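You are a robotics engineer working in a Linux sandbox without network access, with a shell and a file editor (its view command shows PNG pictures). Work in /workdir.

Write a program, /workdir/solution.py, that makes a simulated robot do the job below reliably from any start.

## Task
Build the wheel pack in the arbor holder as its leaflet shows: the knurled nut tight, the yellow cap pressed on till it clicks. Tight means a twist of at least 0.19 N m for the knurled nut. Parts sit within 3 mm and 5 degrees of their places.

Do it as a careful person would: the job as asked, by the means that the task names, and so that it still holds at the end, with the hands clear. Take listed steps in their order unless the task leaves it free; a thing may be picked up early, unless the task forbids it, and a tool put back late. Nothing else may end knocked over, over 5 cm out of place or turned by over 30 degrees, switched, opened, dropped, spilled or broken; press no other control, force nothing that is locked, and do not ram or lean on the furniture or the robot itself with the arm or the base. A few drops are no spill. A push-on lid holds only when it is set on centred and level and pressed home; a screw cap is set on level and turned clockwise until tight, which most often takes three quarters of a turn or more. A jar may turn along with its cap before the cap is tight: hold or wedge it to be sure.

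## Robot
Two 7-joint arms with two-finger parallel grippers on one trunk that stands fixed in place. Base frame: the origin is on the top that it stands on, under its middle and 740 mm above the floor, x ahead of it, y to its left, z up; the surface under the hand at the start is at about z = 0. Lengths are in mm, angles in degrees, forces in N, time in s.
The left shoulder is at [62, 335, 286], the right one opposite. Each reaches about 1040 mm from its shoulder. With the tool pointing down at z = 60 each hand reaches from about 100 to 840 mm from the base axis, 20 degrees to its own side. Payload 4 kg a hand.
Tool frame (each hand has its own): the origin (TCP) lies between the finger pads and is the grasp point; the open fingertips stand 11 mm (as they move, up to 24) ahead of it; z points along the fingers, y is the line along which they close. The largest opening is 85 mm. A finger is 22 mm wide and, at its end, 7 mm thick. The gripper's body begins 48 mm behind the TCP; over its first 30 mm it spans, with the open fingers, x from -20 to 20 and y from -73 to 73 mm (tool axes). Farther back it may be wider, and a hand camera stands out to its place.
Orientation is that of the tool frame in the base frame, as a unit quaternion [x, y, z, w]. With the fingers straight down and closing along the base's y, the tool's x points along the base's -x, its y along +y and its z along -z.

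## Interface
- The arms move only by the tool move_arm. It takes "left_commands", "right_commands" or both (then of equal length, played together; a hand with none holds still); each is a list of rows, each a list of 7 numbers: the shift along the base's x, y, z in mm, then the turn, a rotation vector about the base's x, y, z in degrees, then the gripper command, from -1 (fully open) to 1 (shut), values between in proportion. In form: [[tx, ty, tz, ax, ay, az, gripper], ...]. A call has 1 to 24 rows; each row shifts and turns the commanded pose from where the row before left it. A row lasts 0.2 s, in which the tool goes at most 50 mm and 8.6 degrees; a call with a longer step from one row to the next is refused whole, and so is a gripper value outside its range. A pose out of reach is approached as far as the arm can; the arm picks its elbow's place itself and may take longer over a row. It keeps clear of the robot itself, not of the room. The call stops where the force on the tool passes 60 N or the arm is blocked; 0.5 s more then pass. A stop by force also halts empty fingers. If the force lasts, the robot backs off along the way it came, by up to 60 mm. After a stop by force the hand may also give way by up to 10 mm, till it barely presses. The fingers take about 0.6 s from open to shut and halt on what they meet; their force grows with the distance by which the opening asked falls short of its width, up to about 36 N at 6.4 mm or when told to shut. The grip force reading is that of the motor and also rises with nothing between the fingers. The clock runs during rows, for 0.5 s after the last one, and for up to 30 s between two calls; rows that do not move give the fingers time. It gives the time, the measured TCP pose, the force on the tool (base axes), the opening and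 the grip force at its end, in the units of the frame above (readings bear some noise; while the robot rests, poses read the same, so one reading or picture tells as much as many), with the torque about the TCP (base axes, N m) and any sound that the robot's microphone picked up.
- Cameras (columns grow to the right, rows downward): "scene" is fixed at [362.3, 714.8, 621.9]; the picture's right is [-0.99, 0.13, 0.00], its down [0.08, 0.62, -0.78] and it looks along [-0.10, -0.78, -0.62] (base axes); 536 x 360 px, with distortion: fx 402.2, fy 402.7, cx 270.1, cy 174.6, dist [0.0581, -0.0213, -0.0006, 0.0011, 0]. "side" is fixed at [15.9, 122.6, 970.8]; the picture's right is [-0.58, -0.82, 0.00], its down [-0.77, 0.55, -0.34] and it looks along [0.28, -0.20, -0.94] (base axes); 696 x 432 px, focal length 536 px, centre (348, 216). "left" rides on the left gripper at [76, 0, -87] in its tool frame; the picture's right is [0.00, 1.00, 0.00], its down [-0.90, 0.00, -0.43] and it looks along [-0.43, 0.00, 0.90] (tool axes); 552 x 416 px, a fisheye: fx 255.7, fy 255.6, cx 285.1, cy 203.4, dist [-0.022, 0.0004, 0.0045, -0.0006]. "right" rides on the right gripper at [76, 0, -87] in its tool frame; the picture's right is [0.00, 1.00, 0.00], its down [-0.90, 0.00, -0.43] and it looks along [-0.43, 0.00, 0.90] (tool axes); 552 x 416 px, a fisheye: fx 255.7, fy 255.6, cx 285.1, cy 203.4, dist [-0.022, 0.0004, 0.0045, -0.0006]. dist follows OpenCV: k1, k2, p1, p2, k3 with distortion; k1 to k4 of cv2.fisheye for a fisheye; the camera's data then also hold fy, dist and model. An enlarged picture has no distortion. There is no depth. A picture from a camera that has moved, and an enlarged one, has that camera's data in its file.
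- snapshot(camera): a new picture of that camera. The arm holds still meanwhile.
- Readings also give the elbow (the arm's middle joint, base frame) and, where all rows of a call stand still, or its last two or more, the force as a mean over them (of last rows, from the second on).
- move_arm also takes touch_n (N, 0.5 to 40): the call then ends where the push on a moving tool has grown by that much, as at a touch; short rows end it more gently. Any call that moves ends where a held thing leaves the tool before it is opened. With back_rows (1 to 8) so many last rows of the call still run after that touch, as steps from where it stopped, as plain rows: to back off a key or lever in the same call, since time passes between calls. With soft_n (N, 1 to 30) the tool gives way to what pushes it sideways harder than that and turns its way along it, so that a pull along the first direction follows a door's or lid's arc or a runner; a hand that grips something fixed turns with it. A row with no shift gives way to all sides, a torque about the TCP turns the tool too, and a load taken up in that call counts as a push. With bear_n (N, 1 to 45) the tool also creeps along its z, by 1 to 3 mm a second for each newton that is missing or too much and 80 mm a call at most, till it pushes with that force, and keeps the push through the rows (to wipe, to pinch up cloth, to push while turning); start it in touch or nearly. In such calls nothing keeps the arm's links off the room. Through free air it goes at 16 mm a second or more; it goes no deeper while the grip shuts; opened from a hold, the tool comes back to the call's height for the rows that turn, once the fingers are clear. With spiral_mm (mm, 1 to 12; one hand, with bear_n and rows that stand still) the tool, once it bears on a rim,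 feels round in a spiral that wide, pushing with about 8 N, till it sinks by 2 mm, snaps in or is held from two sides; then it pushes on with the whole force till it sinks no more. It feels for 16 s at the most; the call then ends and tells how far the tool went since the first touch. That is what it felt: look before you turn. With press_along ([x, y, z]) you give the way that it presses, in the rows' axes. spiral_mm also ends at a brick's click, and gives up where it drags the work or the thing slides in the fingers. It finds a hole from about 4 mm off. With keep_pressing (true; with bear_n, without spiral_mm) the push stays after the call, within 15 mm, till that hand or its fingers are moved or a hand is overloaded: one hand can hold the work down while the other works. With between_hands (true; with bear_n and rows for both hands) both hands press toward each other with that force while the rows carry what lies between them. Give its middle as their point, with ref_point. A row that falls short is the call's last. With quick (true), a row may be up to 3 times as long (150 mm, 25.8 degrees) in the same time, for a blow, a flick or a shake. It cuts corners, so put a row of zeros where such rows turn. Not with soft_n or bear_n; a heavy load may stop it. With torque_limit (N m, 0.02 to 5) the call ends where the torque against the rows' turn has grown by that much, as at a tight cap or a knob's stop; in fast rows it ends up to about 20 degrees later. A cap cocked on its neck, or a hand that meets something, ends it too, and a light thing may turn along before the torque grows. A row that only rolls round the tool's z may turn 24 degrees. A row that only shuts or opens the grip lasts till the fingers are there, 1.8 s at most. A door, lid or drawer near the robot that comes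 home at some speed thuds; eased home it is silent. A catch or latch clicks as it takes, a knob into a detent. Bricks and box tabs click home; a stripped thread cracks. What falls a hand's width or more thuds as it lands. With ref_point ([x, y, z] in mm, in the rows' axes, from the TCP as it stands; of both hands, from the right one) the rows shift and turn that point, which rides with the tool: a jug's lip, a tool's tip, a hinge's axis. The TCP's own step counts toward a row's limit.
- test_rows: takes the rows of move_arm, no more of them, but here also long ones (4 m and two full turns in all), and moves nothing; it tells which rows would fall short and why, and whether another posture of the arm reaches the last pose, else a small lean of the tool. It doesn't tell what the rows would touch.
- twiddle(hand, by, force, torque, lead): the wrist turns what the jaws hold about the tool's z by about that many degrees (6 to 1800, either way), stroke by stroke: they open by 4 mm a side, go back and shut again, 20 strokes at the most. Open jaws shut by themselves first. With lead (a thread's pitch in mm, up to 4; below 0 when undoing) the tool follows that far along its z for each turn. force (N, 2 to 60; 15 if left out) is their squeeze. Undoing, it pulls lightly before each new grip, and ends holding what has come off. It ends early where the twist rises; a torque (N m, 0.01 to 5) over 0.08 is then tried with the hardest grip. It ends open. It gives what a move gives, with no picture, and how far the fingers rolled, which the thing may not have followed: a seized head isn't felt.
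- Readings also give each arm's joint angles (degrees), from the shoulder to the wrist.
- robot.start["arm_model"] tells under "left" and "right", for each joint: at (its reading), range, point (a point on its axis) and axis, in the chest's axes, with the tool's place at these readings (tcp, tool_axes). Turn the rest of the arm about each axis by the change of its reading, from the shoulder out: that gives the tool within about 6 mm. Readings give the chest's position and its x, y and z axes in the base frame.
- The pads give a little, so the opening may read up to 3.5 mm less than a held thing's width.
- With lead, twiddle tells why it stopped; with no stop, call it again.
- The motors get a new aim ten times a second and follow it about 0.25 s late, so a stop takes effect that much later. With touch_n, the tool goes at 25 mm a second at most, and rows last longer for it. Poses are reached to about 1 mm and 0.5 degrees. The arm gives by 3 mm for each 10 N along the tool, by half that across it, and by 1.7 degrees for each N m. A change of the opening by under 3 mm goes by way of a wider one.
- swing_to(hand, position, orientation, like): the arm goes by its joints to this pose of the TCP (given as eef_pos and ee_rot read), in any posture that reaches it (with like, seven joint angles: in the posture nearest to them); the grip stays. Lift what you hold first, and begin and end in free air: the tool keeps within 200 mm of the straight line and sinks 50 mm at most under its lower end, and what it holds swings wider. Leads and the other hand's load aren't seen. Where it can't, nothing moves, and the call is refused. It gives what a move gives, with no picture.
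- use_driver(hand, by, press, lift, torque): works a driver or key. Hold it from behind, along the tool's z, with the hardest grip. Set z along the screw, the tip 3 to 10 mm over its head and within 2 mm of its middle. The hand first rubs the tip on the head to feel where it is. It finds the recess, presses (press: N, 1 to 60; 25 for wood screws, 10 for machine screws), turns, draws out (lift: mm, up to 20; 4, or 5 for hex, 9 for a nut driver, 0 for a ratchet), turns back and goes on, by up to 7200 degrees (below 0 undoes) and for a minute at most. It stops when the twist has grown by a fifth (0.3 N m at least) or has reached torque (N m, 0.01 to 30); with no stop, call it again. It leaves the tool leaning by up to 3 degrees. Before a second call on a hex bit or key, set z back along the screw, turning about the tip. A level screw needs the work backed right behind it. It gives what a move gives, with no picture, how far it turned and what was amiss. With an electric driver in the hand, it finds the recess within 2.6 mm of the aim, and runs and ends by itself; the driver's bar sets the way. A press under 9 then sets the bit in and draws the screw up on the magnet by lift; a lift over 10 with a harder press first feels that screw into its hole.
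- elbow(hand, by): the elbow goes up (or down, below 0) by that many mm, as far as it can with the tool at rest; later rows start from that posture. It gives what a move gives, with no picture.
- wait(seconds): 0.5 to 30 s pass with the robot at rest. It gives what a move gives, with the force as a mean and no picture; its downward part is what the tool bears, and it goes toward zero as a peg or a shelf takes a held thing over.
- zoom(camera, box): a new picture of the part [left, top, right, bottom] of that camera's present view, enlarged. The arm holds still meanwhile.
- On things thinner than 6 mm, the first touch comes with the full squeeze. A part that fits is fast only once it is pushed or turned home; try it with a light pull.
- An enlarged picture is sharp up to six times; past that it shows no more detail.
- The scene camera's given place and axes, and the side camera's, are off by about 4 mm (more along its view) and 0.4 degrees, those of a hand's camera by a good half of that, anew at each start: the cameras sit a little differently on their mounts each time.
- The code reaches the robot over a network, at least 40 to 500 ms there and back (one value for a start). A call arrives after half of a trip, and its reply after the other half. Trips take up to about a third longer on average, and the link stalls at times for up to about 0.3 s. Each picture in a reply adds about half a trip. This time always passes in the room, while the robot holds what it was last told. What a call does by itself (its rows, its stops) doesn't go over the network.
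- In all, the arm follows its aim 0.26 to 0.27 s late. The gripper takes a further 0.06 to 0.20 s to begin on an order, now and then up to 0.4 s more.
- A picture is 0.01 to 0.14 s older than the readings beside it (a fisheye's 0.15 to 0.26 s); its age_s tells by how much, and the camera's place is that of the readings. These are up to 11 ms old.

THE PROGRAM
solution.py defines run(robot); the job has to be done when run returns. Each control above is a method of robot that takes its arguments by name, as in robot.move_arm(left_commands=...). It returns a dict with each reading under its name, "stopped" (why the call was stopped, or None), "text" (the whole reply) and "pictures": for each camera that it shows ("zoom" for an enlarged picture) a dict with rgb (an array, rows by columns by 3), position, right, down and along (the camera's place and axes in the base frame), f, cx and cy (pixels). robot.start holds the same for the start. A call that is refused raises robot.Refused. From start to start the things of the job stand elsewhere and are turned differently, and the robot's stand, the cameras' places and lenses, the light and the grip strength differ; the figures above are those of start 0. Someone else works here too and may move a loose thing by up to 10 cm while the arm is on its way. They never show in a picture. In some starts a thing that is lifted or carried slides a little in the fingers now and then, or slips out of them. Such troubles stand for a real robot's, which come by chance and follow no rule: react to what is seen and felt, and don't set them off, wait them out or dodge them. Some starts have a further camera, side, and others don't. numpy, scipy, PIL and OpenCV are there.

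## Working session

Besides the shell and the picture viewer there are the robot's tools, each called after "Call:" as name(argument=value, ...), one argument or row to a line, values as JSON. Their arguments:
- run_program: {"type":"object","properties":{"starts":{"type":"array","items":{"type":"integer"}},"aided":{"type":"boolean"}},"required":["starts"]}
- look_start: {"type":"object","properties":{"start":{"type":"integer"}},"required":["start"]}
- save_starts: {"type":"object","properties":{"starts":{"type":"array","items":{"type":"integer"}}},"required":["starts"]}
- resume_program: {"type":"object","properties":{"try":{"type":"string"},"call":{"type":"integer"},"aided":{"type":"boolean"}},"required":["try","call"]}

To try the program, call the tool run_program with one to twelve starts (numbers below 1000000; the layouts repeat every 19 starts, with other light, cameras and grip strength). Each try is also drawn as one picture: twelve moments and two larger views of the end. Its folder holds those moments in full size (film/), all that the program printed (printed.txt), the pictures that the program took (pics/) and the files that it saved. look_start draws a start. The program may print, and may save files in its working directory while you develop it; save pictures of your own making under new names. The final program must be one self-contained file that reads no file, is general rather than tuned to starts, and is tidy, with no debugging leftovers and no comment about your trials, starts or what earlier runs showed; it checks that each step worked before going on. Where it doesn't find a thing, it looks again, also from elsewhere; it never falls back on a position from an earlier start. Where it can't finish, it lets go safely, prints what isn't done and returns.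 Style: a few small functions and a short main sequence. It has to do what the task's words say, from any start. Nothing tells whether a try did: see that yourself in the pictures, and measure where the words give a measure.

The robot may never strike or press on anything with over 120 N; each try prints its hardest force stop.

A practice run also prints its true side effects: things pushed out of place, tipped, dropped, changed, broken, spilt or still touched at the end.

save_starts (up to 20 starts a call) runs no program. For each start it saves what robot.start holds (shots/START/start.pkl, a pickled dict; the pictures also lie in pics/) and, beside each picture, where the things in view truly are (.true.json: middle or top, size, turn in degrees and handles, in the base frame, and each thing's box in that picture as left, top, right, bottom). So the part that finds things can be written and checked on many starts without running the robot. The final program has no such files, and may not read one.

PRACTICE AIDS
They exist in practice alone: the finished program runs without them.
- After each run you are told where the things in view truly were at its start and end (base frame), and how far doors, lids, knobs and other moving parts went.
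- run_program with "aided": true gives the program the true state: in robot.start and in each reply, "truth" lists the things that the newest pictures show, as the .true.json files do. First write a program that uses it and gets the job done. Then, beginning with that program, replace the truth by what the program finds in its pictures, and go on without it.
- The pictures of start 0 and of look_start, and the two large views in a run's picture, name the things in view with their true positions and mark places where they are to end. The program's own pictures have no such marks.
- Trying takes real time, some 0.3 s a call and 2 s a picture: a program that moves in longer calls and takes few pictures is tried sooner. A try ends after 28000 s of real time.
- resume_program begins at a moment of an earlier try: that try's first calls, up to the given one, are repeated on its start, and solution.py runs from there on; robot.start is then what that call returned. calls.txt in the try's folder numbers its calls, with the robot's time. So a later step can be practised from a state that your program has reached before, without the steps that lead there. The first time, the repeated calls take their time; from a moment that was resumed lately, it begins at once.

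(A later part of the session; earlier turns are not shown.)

```bash
cd /workdir && cat src/30_vision* src/40_finding*
```

```text
# ---------------------------------------------------------------- pictures

BINS, CELL = 12, 2
CELLS = lattice(np.arange(-80, 760, CELL), np.arange(-700, 760, CELL), [0])[:, :, 0]
COLOURS = {  # ranges of hue (degrees), saturation and brightness (the bench has 1)
    "red": ((-20, 9), (0.45, 1), (0.25, 9)),
    "orange": ((9, 24), (0.5, 1), (0.5, 9)),
    "brass": ((36, 56), (0.42, 1), (0.35, 9)),
    "yellow": ((40, 62), (0.62, 1), (0.6, 9)),
    "green": ((110, 165), (0.3, 1), (0.25, 9)),
    "blue": ((208, 240), (0.5, 1), (0.3, 9)),
    "teal": ((180, 212), (0.18, 0.62), (0.25, 1.3)),
    "wood": ((20, 38), (0.2, 0.62), (0.45, 2)),
    "beige": ((35, 56), (0.065, 0.22), (0.6, 1.6)),
    "black": ((-60, 300), (0, 0.35), (0, 0.62)),
    "grey": ((-60, 300), (0, 0.17), (0.6, 9)),
}


def camera_of(picture):
    axes = np.stack([picture[k] for k in ("right", "down", "along")], 1)
    return np.array(picture["position"]), Rotation.from_matrix(axes).as_matrix()


def mounted(camera, error):
    position, axes = camera
    return position + axes @ error[:3], axes @ turn(error[3:], 1)


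class View:
    """An enlarged (so undistorted) picture with its camera."""

    def __init__(self, picture, arm):
        self.arm, self.told = arm, camera_of(picture)
        self.f, self.middle = picture["f"], np.array([picture["cx"], picture["cy"]]) - 0.5
        self.rgb = picture["rgb"].astype(np.float32) / np.float32(arm.white)
        self.size = np.array(self.rgb.shape[1::-1])

    @property
    def given(self):
        """The camera's pose as the arm's readings have it."""
        return shifted(self.told, -self.arm.offset)

    @property
    def camera(self):
        """The camera's pose, corrected by the shift and turn in which its mount is off."""
        return mounted(self.given, self.arm.mount)

    def project(self, points, camera=None):
        eye, axes = camera or self.camera
        local = (points - eye) @ axes
        return self.f * local[..., :2] / np.maximum(local[..., 2:], 1) + self.middle

    def within(self, pixels, margin=2):
        return ((pixels > margin) & (pixels < self.size - 1 - margin)).all(-1)

    def scale(self, point):
        """Pixels for each mm at that point."""
        eye, axes = self.camera
        return self.f / max((point - eye) @ axes[:, 2], 1)

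    def sample(self, image, points):
        """The image's values at a lattice of points, and which of them are in view."""
        pixels = self.project(points).astype(np.float32)
        return cv2.remap(image.astype(np.float32), pixels, None, cv2.INTER_LINEAR), self.within(pixels)

    @cached_property
    def hsv(self):
        hsv = cv2.cvtColor(cv2.GaussianBlur(self.rgb, (0, 0), 0.8), cv2.COLOR_RGB2HSV)
        hsv[..., 0] = (hsv[..., 0] + 60) % 360 - 60
        bench = (hsv[..., 1] < 0.15) & (hsv[..., 2] > 70) & (hsv[..., 2] < 175)
        hsv[..., 2] /= np.median(hsv[..., 2][bench]) if bench.mean() > 0.05 else 115
        return hsv

    def mask(self, colour):
        low, high = np.array(COLOURS[colour], np.float32).T
        return ((self.hsv >= low) & (self.hsv <= high)).all(-1)

    @cached_property
    def contrast(self):
        """Where grey is much lighter or darker than its surroundings."""
        light = np.uint8(np.clip(50 * np.log(self.hsv[..., 2] + 0.05) + 160, 0, 255))
        return (cv2.absdiff(light, cv2.medianBlur(light, 161)) > 11) & (self.hsv[..., 1] < 0.25)

    @cached_property
    def edges(self):
        """Edge points; and for each direction and pixel the nearest such point and its distance."""
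        image = cv2.GaussianBlur(np.log(self.rgb + 40), (0, 0), 0.9 if self.f < 700 else 1.3)
        gx, gy = cv2.Sobel(image, -1, 1, 0), cv2.Sobel(image, -1, 0, 1)
        xx, yy, xy = (gx * gx).sum(2), (gy * gy).sum(2), (gx * gy).sum(2)
        strength, normal = np.sqrt(xx + yy), np.arctan2(2 * xy, xx - yy) / 2
        across = np.dstack([np.cos(normal), np.sin(normal)])
        pixels = np.float32(np.dstack(np.indices(strength.shape)[::-1]))
        ahead, behind = (cv2.remap(strength, pixels + s * across, None, cv2.INTER_LINEAR) for s in (1, -1))
        least = np.maximum(4 * np.median(strength), 0.14 * cv2.dilate(strength, np.ones((21, 21))))
        ridge = strength > np.maximum(np.maximum(ahead, behind), least)
        pixels += across * ((ahead - behind) / (4 * strength - 2 * ahead - 2 * behind + 1e-6) * ridge)[..., None]
        points, nearest, distance, first = [], [], [], 0
        for k in range(BINS):
            chosen = ridge & (np.cos(2 * (normal - k * np.pi / BINS)) > np.cos(2 * np.pi / BINS))
            chosen[0, 0] = True
            d, label = cv2.distanceTransformWithLabels(np.uint8(~chosen), cv2.DIST_L2, 5, labelType=cv2.DIST_LABEL_PIXEL)
            points.append(pixels[chosen])
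            nearest.append(np.uint16(np.minimum(label - 1 + first, 65535)))
            distance.append(np.uint8(np.minimum(4 * d, 255)))
            first += chosen.sum()
        return np.vstack(points), np.array(nearest), np.array(distance)

    def outline(self, shape, pose, camera=None):
        """The shape's visible edge points, their pixels, their normals in the picture and their direction bins."""
        camera = camera or self.camera
        points, tangents = shape.edges(pose, camera[0])
        pixels = self.project(points, camera)
        along = unit(self.project(points + 0.1 * tangents, camera) - pixels + 1e-9)
        normals = along[:, ::-1] * [-1, 1]
        return points, pixels, normals, np.round(np.arctan2(normals[:, 1], normals[:, 0]) * BINS / np.pi).astype(int) % BINS


def match(view, shape, pose, reach):
    """Pairs the shape's edge points with the picture's: points, directions of the gaps, gaps (mm) and weights."""
    eye, axes = view.camera
    points, pixels, normals, bins = view.outline(shape, pose)
    seen = view.within(pixels)
    points, pixels, normals, bins = points[seen], pixels[seen], normals[seen], bins[seen]
    found, nearest, _ = view.edges
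    column, row = np.round(pixels).astype(int).T
    offset = found[nearest[bins, row, column]] - pixels
    plane = np.c_[normals, -((pixels - view.middle) * normals).sum(1) / view.f] @ axes.T
    scale = view.f / ((points - eye) @ axes[:, 2]) * np.linalg.norm(plane, axis=1)
    gap = (offset * normals).sum(1) / scale
    away = np.hypot(gap, np.maximum(np.linalg.norm(offset, axis=1) - 1, 0) / scale / 2)
    weight = np.maximum(1 - (away / np.maximum(reach, 1.8 / scale)) ** 2, 0) ** 2
    return points, unit(plane), gap, weight


def support(views, shape, pose, reach=0.7):
    """The share of the shape's edges that the views bear out, low unless they do so in both directions."""
    found, wanted = 0, 10
    for view in views:
        _, push, _, weight = match(view, shape, pose, reach)
        normals = push @ view.camera[1][:, :2]
        found += np.sqrt(abs(np.linalg.det(normals.T @ (normals * weight[:, None]))))
        wanted += np.sqrt(abs(np.linalg.det(normals.T @ normals)))
    return found / wanted


def refine(views, shape, pose, reaches=(4, 3, 2, 2, 1.5, 1, 1, 0.7, 0.7), freedom=np.eye(6)):
    """Fits the pose to the edges by the motions that freedom's rows allow. Gives it with the share of edges borne out."""
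    centre, axes = pose
    for reach in reaches:
        points, push, gap, weight = (np.concatenate(c) for c in zip(*(match(v, shape, (centre, axes), reach) for v in views)))
        rows = np.hstack([push, np.cross(points - centre, push) / 20]) @ freedom.T
        step = np.linalg.solve(rows.T @ (rows * weight[:, None]) + 0.2 * np.eye(len(freedom)), rows.T @ (weight * gap)) @ freedom
        centre, axes = centre + step[:3], turn(step[3:] / 20, np.degrees(1)) @ axes
    return (centre, axes), support(views, shape, (centre, axes), reaches[-1])


def search(views, shape, poses, shifts, blur=2.0, keep=4):
    """Tries each pose at each shift and gives the few whose edges lie nearest to the pictures'."""
    total, count = np.zeros((len(poses), len(shifts))), np.full((len(poses), 1), 10.0)
    for view in views:
        camera, distance = view.camera, view.edges[2]
        middle = np.mean([pose[0] for pose in poses], 0)
        moves = np.round(view.project(middle + shifts) - view.project(middle)).astype(int) @ [1, view.size[0]]
        worth = np.exp(-0.5 * (np.arange(256, dtype=np.float32) / (4 * blur * view.scale(middle))) ** 2)
        for k, pose in enumerate(poses):
            _, pixels, _, bins = view.outline(shape, pose, camera)
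            used = np.linspace(0, len(pixels) - 1, 60).astype(int)
            used = used[view.within(pixels[used])]
            index = bins[used] * distance[0].size + np.round(pixels[used]).astype(int) @ [1, view.size[0]]
            total[k] += worth[distance.take(index[:, None] + moves, mode="clip")].sum(0)
            count[k] += len(used)
    score = total / count
    return [(poses[k][0] + shifts[score[k].argmax()], poses[k][1]) for k in np.argsort(-score.max(1))[:keep]]


def best_fit(views, shape, poses, **options):
    return max((refine(views, shape, pose, **options) for pose in poses), key=lambda fit: fit[1])


def polished(views, shape, poses, freedom=np.eye(6), **options):
    """The best fit from these poses, then nudged every way and fitted again for as long as that improves it."""
    best = best_fit(views, shape, poses, freedom=freedom, **options)
    while True:
        (centre, axes), lever = best[0], max(shape.radius, shape.high)
        poses = [(centre + step[:3], turn(step[3:] / lever, np.degrees(1)) @ axes) for step in np.vstack([freedom, -freedom]) * 1.8]
        better = best_fit(views, shape, poses, freedom=freedom, reaches=(1.5, 1, 1, 0.7, 0.7))
        if better[1] < best[1] + 0.005:
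            return best
        best = better


def mosaic(views, images, points):
    """The mean of the views' images at a lattice of points."""
    total, seen = 0, 0
    for view, image in zip(views, images):
        values, within = view.sample(image, points)
        total, seen = total + values * within, seen + within
    return total / np.maximum(seen, 1)


def peaks(views, masks, height, radius, most, allowed=True):
    """The places at that height where the views agree best that their masks are set."""
    points = CELLS + height * Z
    share = ndimage.gaussian_filter(mosaic(views, masks, points) * allowed, 0.6 * radius / CELL)
    top = (share == ndimage.maximum_filter(share, 7)) & (share > 0.03)
    return points[top][np.argsort(-share[top])[:most]]


def showing(views, point, most=4):
    """The views that show the point best."""
    views = [view for view in views if view.within(view.project(point), 12)]
    return sorted(views, key=lambda view: -view.scale(point) * (view.camera[0] - point)[2] / np.linalg.norm(view.camera[0] - point))[:most]


# ---------------------------------------------------------------- finding things

UPRIGHT = np.eye(6)[[0, 1, 2, 5]]


def around(reach, step, heights=(0,)):
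    span = np.arange(-reach, reach + 0.01, step)
    return lattice(span, span, heights).reshape(-1, 3)


def find_holder(views):
    fits = [((0 * Z, np.eye(3)), 0)]
    for seed in peaks(views, [view.mask("teal") for view in views], BOARD, 75, 3):
        poses = [(seed * [1, 1, 0], turn(Z, yaw)) for yaw in range(-90, 90, 3)]
        fits += [best_fit([view], HOLDER, search([view], HOLDER, poses, around(39, 1.5), blur=1), reaches=(2, 1.5, 1, 1),
                          freedom=UPRIGHT) for view in showing(views, seed)]
    (centre, axes), score = max(fits, key=lambda fit: fit[1])
    return (centre * [1, 1, 0], axes), score


def calibrate(views, rough):
    """From one camera's views of the holder from several sides: the holder's pose, and how the camera's mount is off."""
    marks = lattice((-30, 30), (-30, 30), (BOARD, SOCKET_TOP)).reshape(-1, 3)
    poses = [(rough[0] + z * Z, rough[1] @ turn(Z, yaw)) for z in range(-9, 10, 3) for yaw in (-1.5, 0, 1.5)]
    fits = [best_fit([view], HOLDER, search([view], HOLDER, poses, around(15, 0.6), blur=0.5),
                     reaches=(1, 1, 0.7, 0.7, 0.5, 0.5), freedom=UPRIGHT) for view in views]
    seen = [(view, view.project(placed(pose, marks))) for view, (pose, score) in zip(views, fits) if score > 0.35]
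    if len(seen) < 3:
        return None

    def holder(x):
        return rough[0] + [x[0], x[1], 0], rough[1] @ turn(Z, x[2])

    def errors(x):
        gaps = [view.project(placed(holder(x), marks), mounted(view.given, x[3:])) - pixels for view, pixels in seen]
        return np.r_[np.ravel(gaps), x[3:] / [2, 2, 3, 0.25, 0.25, 0.25]]

    x = least_squares(errors, np.zeros(9), loss="soft_l1").x
    return holder(x), x[3:]


def resting_poses(part, point):
    """The ways in which the part may rest with its middle over the point, and its lowest end level with it."""
    if part.shape is ARBOR:
        tilts, step = (0, 20, 40, 58, 72, 82, 91, 97, 104), 6
    else:
        tilts, step = range(0, 91 if part.reversible else 181, 15), 15
    axes = [turn(Z, yaw) @ turn(Y, tilt) for tilt in tilts
            for yaw in np.linspace(0, 360, 1 + int(360 / step * np.sin(np.radians(tilt))), endpoint=False)]
    return [(point + Z * part.shape.depth(a[:, 2]), a) for a in axes]


def colour_share(views, part, pose):
    """How much of the part's surface at this pose has the part's colour."""
    skin = part.shape.skin[::7]
    points = placed(pose, skin[(np.abs(skin[:, 2]) <= FLANGE) | (part.shape is not ARBOR)])[None]
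    values, seen = zip(*(view.sample(view.mask(part.colour), points) for view in views))
    return (np.array(values) * seen).sum() / (np.sum(seen) + 1)


def rated(views, part, fit):
    """The fit, with its score lowered unless the part's colour shows there too."""
    return fit[0], fit[1] * min(1.0, colour_share(views, part, fit[0]) / 0.4)


def fit_near(views, part, point, floor=0, fit=polished):
    """The pose near the point, resting at about the floor's height, that explains the views best; and its score."""
    poses = resting_poses(part, np.r_[point[:2], floor])
    shifts = around(max(16, 0.8 * part.shape.radius), 2, (0, BOARD, PEDESTAL))
    return rated(views, part, fit(views, part.shape, search(views, part.shape, poses, shifts)))


def find(views, part, others, ground):
    """Looks for the part wherever the ground is low and free of the other parts. Gives its likeliest pose and the score."""
    def plausible(pose, score):
        points = placed(pose, part.shape.skin[::5])
        afloat = (points[:, 2] - ground[cell_of(points)]).min() > 6
        doubted = any(np.linalg.norm(pose[0] - place) < 15 for place in part.missed)
        return pose, score * 0.6 ** (int(afloat) + int(doubted))

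    masks = [view.contrast if part.colour == "grey" else view.mask(part.colour) for view in views]
    height, dull = PEDESTAL + 10 if part.shape.radius > 24 else 20, part.colour in ("grey", "black")
    fits = []
    for seed in peaks(views, masks, height, min(part.shape.radius, 30), 50 if dull else 8, ground < 40):
        near = showing(views, seed)
        if len(near) > 1 and not any(other.covers(seed) for other in others):
            fits.append((*plausible(*fit_near(near, part, seed, fit=best_fit)), near))
    fits = [plausible(*rated(near, part, polished(near, part.shape, [pose]))) for pose, _, near in sorted(fits, key=lambda fit: -fit[1])[:3]]
    return max(fits, key=lambda fit: fit[1], default=(None, 0))


def foot_pose(views, pose):
    """The arbor's pose, turned about its axis so that its x and y lie along the sides of its square foot."""
    poses = [(pose[0], pose[1] @ turn(Z, yaw)) for yaw in np.arange(0, 90, 1.0)]
    scores = ndimage.gaussian_filter1d([support(views, FOOT, pose, 0.8) for pose in poses], 1, mode="wrap")
    return poses[scores.argmax()]
```

```bash
cd /workdir && cat src/45_bench* src/50_arm*
```

```text
# ---------------------------------------------------------------- what stands in the way

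LEAFLET = 210  # half its width
BOARD_BUMPS = (  # pegs, socket and pedestals of the two boards: x, y, half width, height
    [(-35, 3, 8, 17), (45, 3, 8, 17), (-35, -81, 8, 17), (45, -81, 8, 17), (45, 83, 5, 17), (-35, 83, 22, 26)],
    [(-35, 0, 10, 29), (35, -81, 10, 29), (30, 79, 10, 29), (-45, -83, 5, 17)])


def cell_of(points):
    index = np.clip((points[..., :2] - CELLS[0, 0, :2]) / CELL + 0.5, 0, np.array(CELLS.shape[:2]) - 1).astype(int)
    return index[..., 0], index[..., 1]


def block(pose, x, y, half, height):
    """The heights of an upright block that stands at (x, y) in the pose's frame."""
    return height * (np.abs(((CELLS - pose[0]) @ pose[1])[..., :2] - (x, y)) <= half).all(-1)


def rectangles(views, colour):
    """Poses and half sizes of the boards of that colour."""
    mask = np.uint8(mosaic(views, [view.mask(colour) for view in views], CELLS + BOARD * Z) > 0.5)
    mask = cv2.morphologyEx(cv2.morphologyEx(mask, cv2.MORPH_OPEN, np.ones((5, 5))), cv2.MORPH_CLOSE, np.ones((17, 17)))
    for contour in cv2.findContours(mask, cv2.RETR_EXTERNAL, cv2.CHAIN_APPROX_NONE)[0]:
        if cv2.contourArea(contour) > 9000 / CELL ** 2:
            middle, size, yaw = cv2.minAreaRect(np.float32(CELLS[contour[:, 0, 1], contour[:, 0, 0], :2]))
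            yield (np.r_[middle, 0], turn(Z, yaw + 90 * (size[0] > size[1]))), np.sort(size) / 2 + 1


def board_heights(views, pose):
    """Tells the two wooden boards, and which way round they lie, by their pegs."""
    def shape(bumps):
        tops = [(np.array([x, y, 0]), line_samples(rectangle(r, r, z)) if r > 20 else circle_samples(r, z)) for x, y, r, z in bumps]
        return Wire([(at + p, t) for at, (p, t) in tops], lambda p: p[..., 2] < 0)

    near = showing(views, pose[0], 6)
    choices = [(bumps, (pose[0], pose[1] @ turn(Z, yaw))) for bumps in BOARD_BUMPS for yaw in (0, 180)]
    bumps, pose = max(choices, key=lambda choice: support(near, shape(choice[0]), choice[1], 2.5))
    return np.max([block(pose, 0, 0, (80, 125), BOARD)] + [block(pose, x, y, r + 1, z) for x, y, r, z in bumps], 0)


def kit_heights(views, pose, half):
    """The neighbouring job's board: what stands on it is carved out by where the views see past it."""
    heights = block(pose, 0, 0, half, BOARD)
    board, bench = [view.mask("beige") for view in views], [view.mask("beige") | view.mask("grey") for view in views]
    cells = CELLS[heights > 0][None]
    solid, top = True, BOARD
    for z in range(18, 130, 4):
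        solid = solid & (mosaic(views, board if z < 40 else bench, cells + z * Z)[0] < 0.15)
        top = np.where(solid, z + 4, top)
    heights[heights > 0] = top
    return heights


def best_edge(worth, yaw):
    sums = ndimage.uniform_filter1d(worth[cell_of(CELLS @ turn(Z, yaw).T)], 2 * LEAFLET // CELL, 1, mode="constant")
    return sums.max(), yaw, sums.argmax()


def leaflet_heights(views, holder):
    """The leaflets lean back from their lower edges, which show as long steps from the grey bench to white paper."""
    light = mosaic(views, [view.hsv[..., 2] * (view.hsv[..., 1] < 0.15) for view in views], CELLS + 2 * Z)
    seen = mosaic(views, [np.ones(view.size[::-1]) for view in views], CELLS) > 0.5
    paper, bench = (np.roll(ndimage.uniform_filter(light, 3), shift, 0) for shift in (-3, 4))
    sheet = np.roll(ndimage.uniform_filter(np.float32(light > 1.2), (21, 3)), -12, 0) > 0.55
    step = sheet & (paper > 1.2) & (paper > 1.3 * bench) & (bench > 0.4) & (CELLS[..., 0] > holder[0][0] + 90)
    worth = np.where(step, 1.0, -0.5) * ndimage.binary_erosion(seen, iterations=10)
    heights = np.zeros(light.shape)
    while True:
        score, yaw, index = max(best_edge(worth, yaw) for yaw in np.arange(-15, 15.1, 0.5))
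        if score < 0.1:
            return heights
        local = CELLS @ turn(Z, yaw) - CELLS.reshape(-1, 3)[index]
        beside = np.abs(local[..., 1]) < LEAFLET + 3
        heights = np.maximum(heights, beside * np.clip(1.45 * (local[..., 0] + 4), 0, 270))
        worth[beside] = -0.5


def stray_heights(views, explained):
    """What else shows in brass or blue: fittings, with the bar that carries them, and hoses that lie about."""
    stray = mosaic(views, [view.mask("brass") | view.mask("blue") for view in views], CELLS + 35 * Z) > 0.5
    stray = ndimage.binary_opening(stray & ~ndimage.binary_dilation(explained, iterations=15))
    return 60 * ndimage.binary_dilation(stray, np.ones((3, 3)), iterations=12)


def fixed_heights(holder):
    """The holder, the robot's trunk and the arms' feet."""
    base = (0 * Z, np.eye(3))
    return np.max([block(holder, 0, 0, PLATE, BOARD), block(holder, 0, 0, BLOCK + 1, SOCKET_TOP), block(base, 0, 0, 50, 120),
                   block(base, 0, 0, (88, 28), 120), block(base, -60, 0, (85, 30), 2000)]
                  + [block(holder, x, y, 6, 15) for x, y, _ in SCREWS]
                  + [340 * (np.linalg.norm(CELLS - (60, y, 0), axis=-1) < 60) for y in (-330, 330)], 0)


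def part_heights(parts):
    heights = np.zeros(CELLS.shape[:2], np.float32)
    for part in parts:
        points = placed(part.pose, part.shape.skin)
        np.maximum.at(heights, cell_of(points), points[:, 2])
    return heights


def ground_heights(views, holder):
    """The heights of the fixtures, the leaflets and the wooden boards."""
    boards = [board_heights(views, pose) for pose, _ in rectangles(views, "wood")]
    return np.max([fixed_heights(holder), leaflet_heights(views, holder)] + boards, 0)


def bench_heights(views, ground, parts):
    """The heights of all that stands on the bench, but for the parts."""
    under_parts = ndimage.binary_dilation(part_heights(parts) > 0, iterations=3)
    kits = [kit_heights(views, pose, half) for pose, half in rectangles(views, "beige")]
    heights = np.max([ground] + [np.where(under_parts, np.minimum(heights, BOARD), heights) for heights in kits], 0)
    return np.maximum(heights, stray_heights(views, under_parts | (heights > BOARD))).astype(np.float32)


# ---------------------------------------------------------------- the arms

UPPER_ARM, FOREARM, HAND = 420.8, 314.3, 309.5
JOINT_RANGES = np.array([(-175, 175), (-126, 126), (-175, 175), (2, 145), (-175, 175), (-117, 117), (-175, 175)])
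JOINT_SIGNS = {"left": np.array([-1, 1, 1, 1, 1, 1, 1]), "right": np.array([1, 1, -1, 1, -1, 1, -1])}
CAMERA, PALM, OPEN = np.array([75.6, 0, -87.3]), -48.0, 85.0


def tool(azimuth, lean=0):
    """The axes of a tool that points down, its camera to that azimuth, and then leans so that the camera rises."""
    return turn(Z, azimuth - 180) @ turn(Y, 180 + lean)


def tip_depth(width):
    """How far the fingertips stand ahead of the TCP at this opening."""
    return np.sqrt(57 ** 2 - (width / 2 - 5.5) ** 2) - 32.4


def hand_boxes(width):
    """The hand at this opening as boxes, each with its ranges of x, |y| and z."""
    inner, tip = width / 2, tip_depth(width)
    return np.array([[(-11, 11), (inner, inner + 7), (tip - 6, tip)],
                     [(-11, 11), (inner, inner + 13), (tip - 40, tip - 6)],
                     [(-20, 20), (inner, inner + 34), (PALM, tip - 39)],
                     [(-21, 21), (inner, 66), (PALM, -34)],
                     [(-22, 22), (0, max(66, inner + 33)), (-100, PALM)],
                     [(-59, 100), (0, 21), (-121, -82)],
                     [(30, 82), (0, 48), (-167, -140)],
                     [(-40, 40), (0, 40), (-260, -100)]])


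@lru_cache(maxsize=100)
def hand_skin(width):
    """Points all over the hand at this opening."""
    points = []
    for k, box in enumerate(hand_boxes(width)):
        step = 4 if k < 2 else 10
        grid = lattice(*(np.linspace(a, b, 2 + int((b - a) / step)) for a, b in box)).reshape(-1, 3)
        points.append(grid[np.isclose(grid[..., None], box).any((1, 2))])
    points = np.vstack(points)
    return np.vstack([points, points * [1, -1, 1]])


def in_hand(points, width, margin):
    """Whether any of the points (tool frame) lies in the hand. The margin does not apply toward the pads."""
    boxes = hand_boxes(width) + [(-margin, margin), (0, margin), (-margin, margin)]
    boxes[:4, 1, 0] += 0.5
    points = np.c_[points[:, 0], np.abs(points[:, 1]), points[:, 2]][:, None]
    return ((points >= boxes[..., 0]) & (points <= boxes[..., 1])).all(-1).any()


@dataclass(eq=False)
class Hold:
    """A part between the fingers: its pose in the tool frame, and its width where they press."""
    part: Part
    pose: tuple
    width: float

    @property
    def release(self):
        """The opening at which the fingers are clear of it."""
        return min(max(self.width + 8, 32), OPEN)

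    def load(self, every=1):
        """Points all over the hand and the part (tool frame)."""
        return np.vstack([hand_skin(self.width)[::every], placed(self.pose, self.part.shape.skin[::5 * every])])


def white_of(picture):
    pixels = picture["rgb"][::4, ::4].reshape(-1, 3).astype(float)
    grey = pixels[(np.ptp(pixels, axis=1) < 0.25 * pixels.max(1)) & (pixels.max(1) > 60)]
    return np.median(grey / grey[:, 1:2], 0)


class Arm:
    """One arm with its hand and camera."""

    def __init__(self, robot, side):
        self.robot, self.side, self.reading = robot, side, robot.start
        self.outward = Y if side == "left" else -Y
        self.shoulder = np.array([60, 0, 285.8]) + 330 * self.outward
        self.lens = robot.start["pictures"][side]
        self.camera = CAMERA, self.pose[1].T @ camera_of(self.lens)[1]
        self.white, self.mount = white_of(self.lens), np.zeros(6)
        self.offset, self.pictures = 0 * Z, 0  # the mean gap between the camera's told place and the readings'
        self.opening = OPEN
        self.holder = None  # the holder's pose as this arm measures it
        self.hold = None
        self.clicked = False

    def read(self, name):
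        return np.array(self.reading[f"{self.side}_{name}"], float)

    @property
    def pose(self):
        return self.read("eef_pos"), Rotation.from_quat(self.read("ee_rot")).as_matrix()

    @property
    def joints(self):
        return self.read("joint angles") * JOINT_SIGNS[self.side]

    def solve(self, pose):
        """The joint angles for this pose with the elbow up, or None."""
        reach = pose[0] - HAND * pose[1][:, 2] - self.shoulder
        d = np.linalg.norm(reach)
        if not 250 < d < 730:
            return None
        q1 = np.degrees(np.arctan2(reach[1], reach[0]))
        q2 = np.degrees(np.arccos(reach[2] / d) - np.arccos((UPPER_ARM ** 2 + d * d - FOREARM ** 2) / (2 * UPPER_ARM * d)))
        q4 = np.degrees(np.arccos((d * d - UPPER_ARM ** 2 - FOREARM ** 2) / (2 * UPPER_ARM * FOREARM)))
        m = (turn(Z, q1) @ turn(Y, q2 + q4)).T @ pose[1]
        wrist = np.degrees([np.arctan2(m[1, 2], m[0, 2]), np.arccos(np.clip(m[2, 2], -1, 1)), np.arctan2(-m[2, 1], m[2, 0])])
        if abs(wrist[0]) > 115:
            wrist = (wrist * [1, -1, 1] + [360, 180, 360]) % 360 - 180
        return np.r_[q1, q2, 0, q4, wrist]

    def chain(self, joints):
        """The elbow, the wrist and the tool's pose at these joint angles."""
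        upper = turn(Z, joints[0]) @ turn(Y, joints[1])
        fore = upper @ turn(Z, joints[2]) @ turn(Y, joints[3])
        hand = fore @ turn(Z, joints[4]) @ turn(Y, joints[5]) @ turn(Z, joints[6] + 180)
        elbow = self.shoulder + UPPER_ARM * upper[:, 2]
        wrist = elbow + FOREARM * fore[:, 2]
        return elbow, wrist, (wrist + HAND * hand[:, 2], hand)

    def call(self, control, **arguments):
        """Calls one of the robot's controls for this hand. Gives why it stopped, if it did."""
        if control not in ("move_arm", "wait"):
            arguments["hand"] = self.side
        try:
            self.reading = getattr(self.robot, control)(**arguments)
        except self.robot.Refused as refusal:
            raise Failed(f"{control} was refused: {refusal}")
        self.clicked |= any(f"heard: {sound}" in self.reading["text"] for sound in ("snap", "click"))
        return self.reading["stopped"]

    def play(self, rows, **options):
        """Plays rows of shifts and turns with the grip as it is."""
        grip = float(np.clip(1 - 2 * self.opening / OPEN, -1, 1))
        return self.call("move_arm", **{f"{self.side}_commands": [[*map(float, row), grip] for row in rows]}, **options)

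    def move(self, pose, step=30.0, **options):
        """Goes straight to the pose. Gives why it stopped, if it did."""
        while True:
            now = self.pose
            way = np.r_[pose[0] - now[0], turn_vector(pose[1] @ now[1].T)]
            count = int(max(np.linalg.norm(way[:3]) / step, np.linalg.norm(way[3:]) / 6)) + 1
            stopped = self.play([way / count] * min(count, 24), **options)
            if stopped or count <= 24 or np.linalg.norm(self.pose[0] - now[0]) < 1:
                return stopped

    def settle(self, pose, **options):
        """Goes to the pose, and corrects what is left over."""
        for _ in range(3):
            stopped = self.move(pose, **options)
            if stopped or (np.linalg.norm(self.pose[0] - pose[0]) < 1.1 and np.linalg.norm(turn_vector(pose[1] @ self.pose[1].T)) < 0.7):
                return stopped

    def grip(self, opening):
        self.opening = min(opening, OPEN)
        self.play([np.zeros(6)] * 3)

    def swing(self, joints, pose):
        stopped = self.call("swing_to", position=pose[0].tolist(), orientation=Rotation.from_matrix(pose[1]).as_quat().tolist(),
                            like=(joints * JOINT_SIGNS[self.side]).tolist())
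        if stopped:
            raise Failed(f"the {self.side} arm was stopped on its way ({stopped})")

    def view(self, point, radius):
        """An enlarged picture of what lies within the radius around the point."""
        self.call("wait", seconds=0.5)
        x, y, z = placed(inverse(compose(self.pose, self.camera)), point)
        off = np.hypot(x, y) + 1e-6
        half = min(self.lens["f"] * np.arctan(radius / np.hypot(off, z)), 200)
        middle = self.lens["f"] * np.arctan2(off, z) * np.array([x, y]) / off + (self.lens["cx"], self.lens["cy"])
        middle = np.clip(middle, half + 1, np.array(self.lens["rgb"].shape[1::-1]) - half - 1)
        view = View(self.robot.zoom(camera=self.side, box=np.r_[middle - half, middle + half].tolist())["pictures"]["zoom"], self)
        self.pictures += 1
        self.offset = self.offset + (view.given[0] - placed(self.pose, CAMERA)) / self.pictures
        return view

    def load(self):
        """Points all over the hand and the part in it (tool frame)."""
        return self.hold.load() if self.hold else hand_skin(self.opening)
```

```bash
cd /workdir && cat src/60_plan* src/70_looking*
```

```text
# ---------------------------------------------------------------- planning

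WALL, BACK, SHELF = -525, 375, (250, 370)  # the work place, from the holder: right wall, back wall, shelf's edge and height
GAPS = ((10, 3, 0), (6, 2.5, 1), (4, 2, 3), (2, 1.5, 7))  # room beside the hand, room under it, and what so little costs
HOVER, OVER_KIT, OVER_ARBOR = 40.0, 150.0, 240.0


def grown(heights, gap):
    return cv2.dilate(heights, cv2.getStructuringElement(cv2.MORPH_ELLIPSE, (2 * (gap // CELL) + 1,) * 2))


class Room:
    """What the arms have to keep clear of: the heights of the things on the bench, the walls and the shelf."""

    def __init__(self, heights, holder):
        self.heights, self.holder = heights, holder
        self.near = [grown(heights, gap) + under for gap, under, _ in GAPS]
        self.far = grown(heights, 20)

    @cached_property
    def free_spots(self):
        """A few places near the holder at which the bench is clear the farthest around."""
        off = CELLS - self.holder[0]
        free = np.minimum(CELL * ndimage.distance_transform_edt(self.heights == 0), 110) - np.linalg.norm(off, axis=-1) / 20
        free[(CELLS[..., 0] < 190) | (off[..., 0] > 110) | (np.abs(off[..., 1]) > 380) | (np.linalg.norm(off, axis=-1) < 110)] = -np.inf
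        best = (free == ndimage.maximum_filter(free, 31)) & (free > 0)
        return CELLS[best][np.argsort(-free[best])[:5]]

    def crowding(self, points):
        """The cost of the little room that there is around these points."""
        cells = cell_of(points)
        return next((cost for heights, (_, _, cost) in zip(self.near, GAPS) if (heights[cells] < points[:, 2]).all()), np.inf)

    def arm_space(self, arm, joints):
        """How far the arm and its hand stay from the two walls, the shelf, the parked arm and the things on the bench."""
        elbow, wrist, pose = arm.chain(joints)
        links = np.vstack([np.linspace(elbow, wrist, 6), np.linspace(wrist, pose[0], 6)[:3]])
        points = np.vstack([links, placed(pose, hand_skin(OPEN)[::13])])
        girth = 52 * (np.arange(len(points)) < len(links))
        x, y, z = (points - self.holder[0]).T
        parked = np.linalg.norm((points - arm.shoulder * [0.5, -1, 0])[:, :2], axis=1) - 95 + 999 * (z < 200)
        over = z - self.far[cell_of(points)] + 999 * (girth == 0)
        return (np.array([y - WALL, BACK - x, np.maximum(SHELF[0] - x, SHELF[1] - z), parked, over]) - girth).min(1)

    def headroom(self, pose, load):
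        points = placed(pose, load)
        return (points[:, 2] - self.far[cell_of(points)]).min()


def joint_margin(joints):
    return np.minimum(joints - JOINT_RANGES[:, 0], JOINT_RANGES[:, 1] - joints).min()


def strain(room, arm, poses):
    """The cost of the arm's postures on a straight way through these poses."""
    joints = [arm.solve(pose) for pose in poses]
    if any(q is None for q in joints) or np.abs(np.diff(joints, axis=0)).max(initial=0) > 45:
        return np.inf
    margin = min(min(joint_margin(q), abs(q[5]) - 5) for q in joints)
    space = min(room.arm_space(arm, q).min() for q in (joints[0], joints[-1])) if margin > 5 else 0
    if space < 12:
        return np.inf
    return 0.1 * max(25 - margin, 0) + 0.05 * max(40 - space, 0) + 0.01 * abs(joints[0][4]) + 0.02 * max(55 - joints[0][3], 0)


def raised(pose, hold=None):
    """The pose, lifted till the hand and what it holds pass over all that stands on the bench."""
    level = OVER_KIT if hold and hold.part.shape is ARBOR else OVER_ARBOR
    lowest = placed(pose, hold.load(7) if hold else hand_skin(40)[::7])[:, 2].min()
    return shifted(pose, Z * max(level - lowest, 0))


def column(low, hold=None):
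    """Poses on the way straight up from this one."""
    return [shifted(low, k * (raised(low, hold)[0] - low[0])) for k in (0, 1 / 3, 2 / 3, 1)]


def routes(arm, goal):
    """Ways through the air, as lists of joint angles: direct, lifted at the ends, or by a hub."""
    start, end = arm.joints, arm.solve(goal)
    yield [start, end]
    for lift in (50, 100):
        first, last = arm.solve(shifted(arm.pose, lift * Z)), arm.solve(shifted(goal, lift * Z))
        yield [start, first, last, end]
    for x, y, z in product((300, 200), (100, 250), (330, 420)):
        hub = arm.solve((np.array([x, 0, z]) + y * arm.outward, tool(0)))
        for first, last in ((end, end), (start, start), (start, end)):
            yield [start, np.r_[hub[:6], first[6]], np.r_[hub[:6], last[6]], end]


def travel(room, arm, goal):
    """Swings the arm through free air to the pose."""
    if arm.solve(goal) is None:
        raise Failed(f"the {arm.side} arm does not reach that far")
    load = arm.load()[::3]

    def clearance(joints):
        return np.r_[room.arm_space(arm, joints), room.headroom(arm.chain(joints)[2], load)]

    def steps(route, size):
        return [q for a, b in zip(route, route[1:]) for q in np.linspace(a, b, 2 + int(np.abs((b - a) / size).max()))[1:]]

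    needed = np.minimum(np.minimum(clearance(arm.joints), clearance(arm.solve(goal))) - 8, 20)
    for route in routes(arm, goal):
        if all(q is not None and joint_margin(q) > 0 for q in route[1:]) and all((clearance(q) > needed).all() for q in steps(route, 4)):
            for joints in steps(route, np.array([65] * 6 + [170]))[:-1]:
                if np.abs(joints - arm.joints).max() > 2:
                    arm.swing(joints, arm.chain(joints)[2])
            return arm.swing(route[-1], goal)
    raise Failed(f"the {arm.side} arm finds no free way")


# ---------------------------------------------------------------- looking around

PARKED = np.array([0, -15, 0, 50, 0, 70, 0.0])
SURE = 0.42  # the least score at which a part counts as found


class Job:
    """What is known of the work place."""

    def __init__(self, robot):
        self.arms = [Arm(robot, "left"), Arm(robot, "right")]  # the one at work comes first
        self.parts = kit()
        self.holder = np.array([300.0, 100, 0]), np.eye(3)  # till it is seen, the walls are taken to be near
        self.heights = np.full(CELLS.shape[:2], 200, np.float32)

    def room(self, *without):
        parts = [part for part in self.parts if part.pose is not None and part not in without]
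        return Room(np.maximum(self.heights, part_heights(parts)), self.holder)

    @property
    def stack(self):
        return [part for part in self.parts if part.fitted]


def park(job, arm):
    if np.abs(arm.joints - PARKED).max() > 10:
        travel(job.room(), arm, arm.chain(PARKED)[2])


def go(job, arm, pose):
    """Takes the arm to a pose in free air, with the other one out of its way."""
    job.arms.sort(key=lambda other: other is not arm)
    park(job, job.arms[1])
    travel(job.room(), arm, pose)


def overviews(job, stations):
    """Wide views of the bench from these stations (x, y, lean), each by the arm that it suits."""
    room, views = job.room(), []
    for x, y, lean in stations:
        pose = np.array([x, y, 300.0]), tool(0, lean)
        costs = [strain(room, arm, [pose]) + 1.5 * k for k, arm in enumerate(job.arms)]
        if min(costs) < np.inf:
            arm = job.arms[int(np.argmin(costs))]
            go(job, arm, pose)
            views.append(arm.view(placed(pose, np.array([14, 0, 300])), 180))
    return views


def looking(point, azimuth, lean, off, height=345):
    """The tool's pose from which the camera, at that height, sees the point by so many degrees off the tool's z."""
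    axes = tool(azimuth, lean)
    sight = axes @ turn(Y, -off)[:, 2]
    return point + sight * (height - point[2]) / sight[2] - axes @ CAMERA, axes


def viewpoints(job, arm, point, slope, without=()):
    """For each bearing from which the arm can look at the point at that slope: the cost, and the tool's pose."""
    room, everything, found = job.room(*without), job.room(), {}
    for bearing, height in product(range(0, 360, 20), (350, 400)):
        for pose in looking(point, bearing, 20 - slope, 20, height), looking(point, bearing + 180, slope - 5, -5, height):
            sight = np.linspace(point, placed(pose, CAMERA), 60)[4:]
            cost = strain(everything, arm, [pose]) + height / 100 + 0.01 * angle(pose[1][:, 2], -Z)
            if cost < np.inf and everything.headroom(pose, hand_skin(OPEN)[::5]) > 25 and placed(pose, hand_skin(OPEN))[:, 2].min() > 225:
                cost += 4 * (room.near[0][cell_of(sight)] > sight[:, 2]).any() + np.abs(arm.solve(pose) - arm.joints).max() / 300
                found[bearing] = min(found.get(bearing, (np.inf,)), (cost, pose), key=lambda choice: choice[0])
    return found


def close_views(job, arm, point, radius, slope=28, without=()):
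    """Two enlarged views of what lies around the point, from well apart."""
    found = viewpoints(job, arm, point, slope, without)
    if len(found) < 2:
        raise Failed(f"the {arm.side} camera cannot get there")
    pair = min(product(found, found), key=lambda ab: found[ab[0]][0] + found[ab[1]][0] + 4 * (heading(ab[0] - ab[1])[0] + 0.6) ** 2)
    arm.grip(OPEN)
    views = []
    for bearing in sorted(pair, key=lambda bearing: np.abs(arm.solve(found[bearing][1]) - arm.joints).max()):
        go(job, arm, found[bearing][1])
        views.append(arm.view(point, radius))
    return views


def measure_holder(job, arm):
    """Each arm measures the holder for itself, and with that the mount of its camera."""
    point, views = job.holder[0] + 30 * Z, []
    ahead = np.degrees(np.arctan2(*(point - arm.shoulder)[1::-1]))
    for azimuth, lean, off in ((-110, 0, 20), (0, 10, -5), (110, 0, 20), (55, 0, 20), (-55, 0, 20), (0, -10, 20)):
        pose = looking(point, ahead + azimuth, lean, off)
        if strain(job.room(), arm, [pose]) < np.inf:
            go(job, arm, pose)
            views.append(arm.view(point, 80))
        measured = calibrate(views, job.holder) if len(views) >= 3 else None
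        if measured:
            arm.holder, arm.mount = measured
            return
    raise Failed("the holder does not show well enough to measure it")


def locate_holder(job):
    for arm in job.arms:
        park(job, arm)
    views = []
    for stations in ([(300, 90, 5), (300, -70, 5)], [(400, 0, 10), (250, 0, 0)], [(320, 240, 5), (320, -220, 5)]):
        views += overviews(job, stations)
        pose, score = find_holder(views)
        if score > 0.45:
            job.holder = pose
            for arm in list(job.arms):
                measure_holder(job, arm)
            job.holder = job.arms[0].holder
            return
    raise Failed("the holder was not found")


def survey(job, wanted):
    """Looks over the whole bench for the loose parts and for what stands in the way, till the wanted part is found."""
    for rows in (((250, 0), (400, 12)), ((200, -15), (330, 5), (430, 25))):
        places = job.holder[0][1] + np.arange(-385, 560, 110) + 35 * (len(rows) - 2)
        stations = [(x, y, lean) for k, y in enumerate(places) for x, lean in rows[::(-1) ** k]]
        views = overviews(job, stations if job.arms[0].side == "right" else stations[::-1])
        known = job.stack
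        for part in sorted(job.parts, key=lambda part: (-max(part.shape.radius, 20), part.colour in ("grey", "black"), part.colour)):
            if not part.fitted:
                pose, score = find(views, part, known)
                part.pose = pose if score > SURE else None
                known += [part] if score > SURE else []
        job.heights = bench_heights(views, job.holder, known)
        if wanted.pose is not None:
            return
    look_along_arbor(job, wanted)


def look_along_arbor(job, part):
    """Looks for a part that has stuck on its way to its seat."""
    views = close_views(job, job.arms[0], job.holder[0] + 150 * Z, 120, slope=45, without=job.stack)
    floors = np.arange(part.seat + part.shape.low + 4, ARBOR_TOP, 18)
    pose, score = max((fit_near(views, part, job.holder[0], floor) for floor in floors), key=lambda fit: fit[1])
    if score < SURE:
        raise Failed(f"the {part.name} was not found")
    part.pose = pose


def middle_of(part, pose=None):
    """The part's middle, and the radius around it that a picture has to show."""
    shape = part.shape
    return placed(pose or part.pose, (shape.low + shape.high) / 2 * Z), np.hypot(shape.radius, (shape.high - shape.low) / 2) + 20


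def inspect(job, arm, part):
    """Measures the part's pose from near by."""
    views = close_views(job, arm, *middle_of(part), slope=36 if part.shape is ARBOR else 28, without=[part])
    pose, score = max(fit_near(views, part, part.pose[0]), refine(views, part.shape, part.pose), key=lambda fit: fit[1])
    if score < SURE:
        part.pose = None
        raise Failed(f"the {part.name} is no longer where it was")
    part.pose = refine(views, part.shape, pose, reaches=(0.7, 0.5, 0.5, 0.4))[0]
    if part.shape is ARBOR:
        part.pose = foot_pose(views, part.pose)
```

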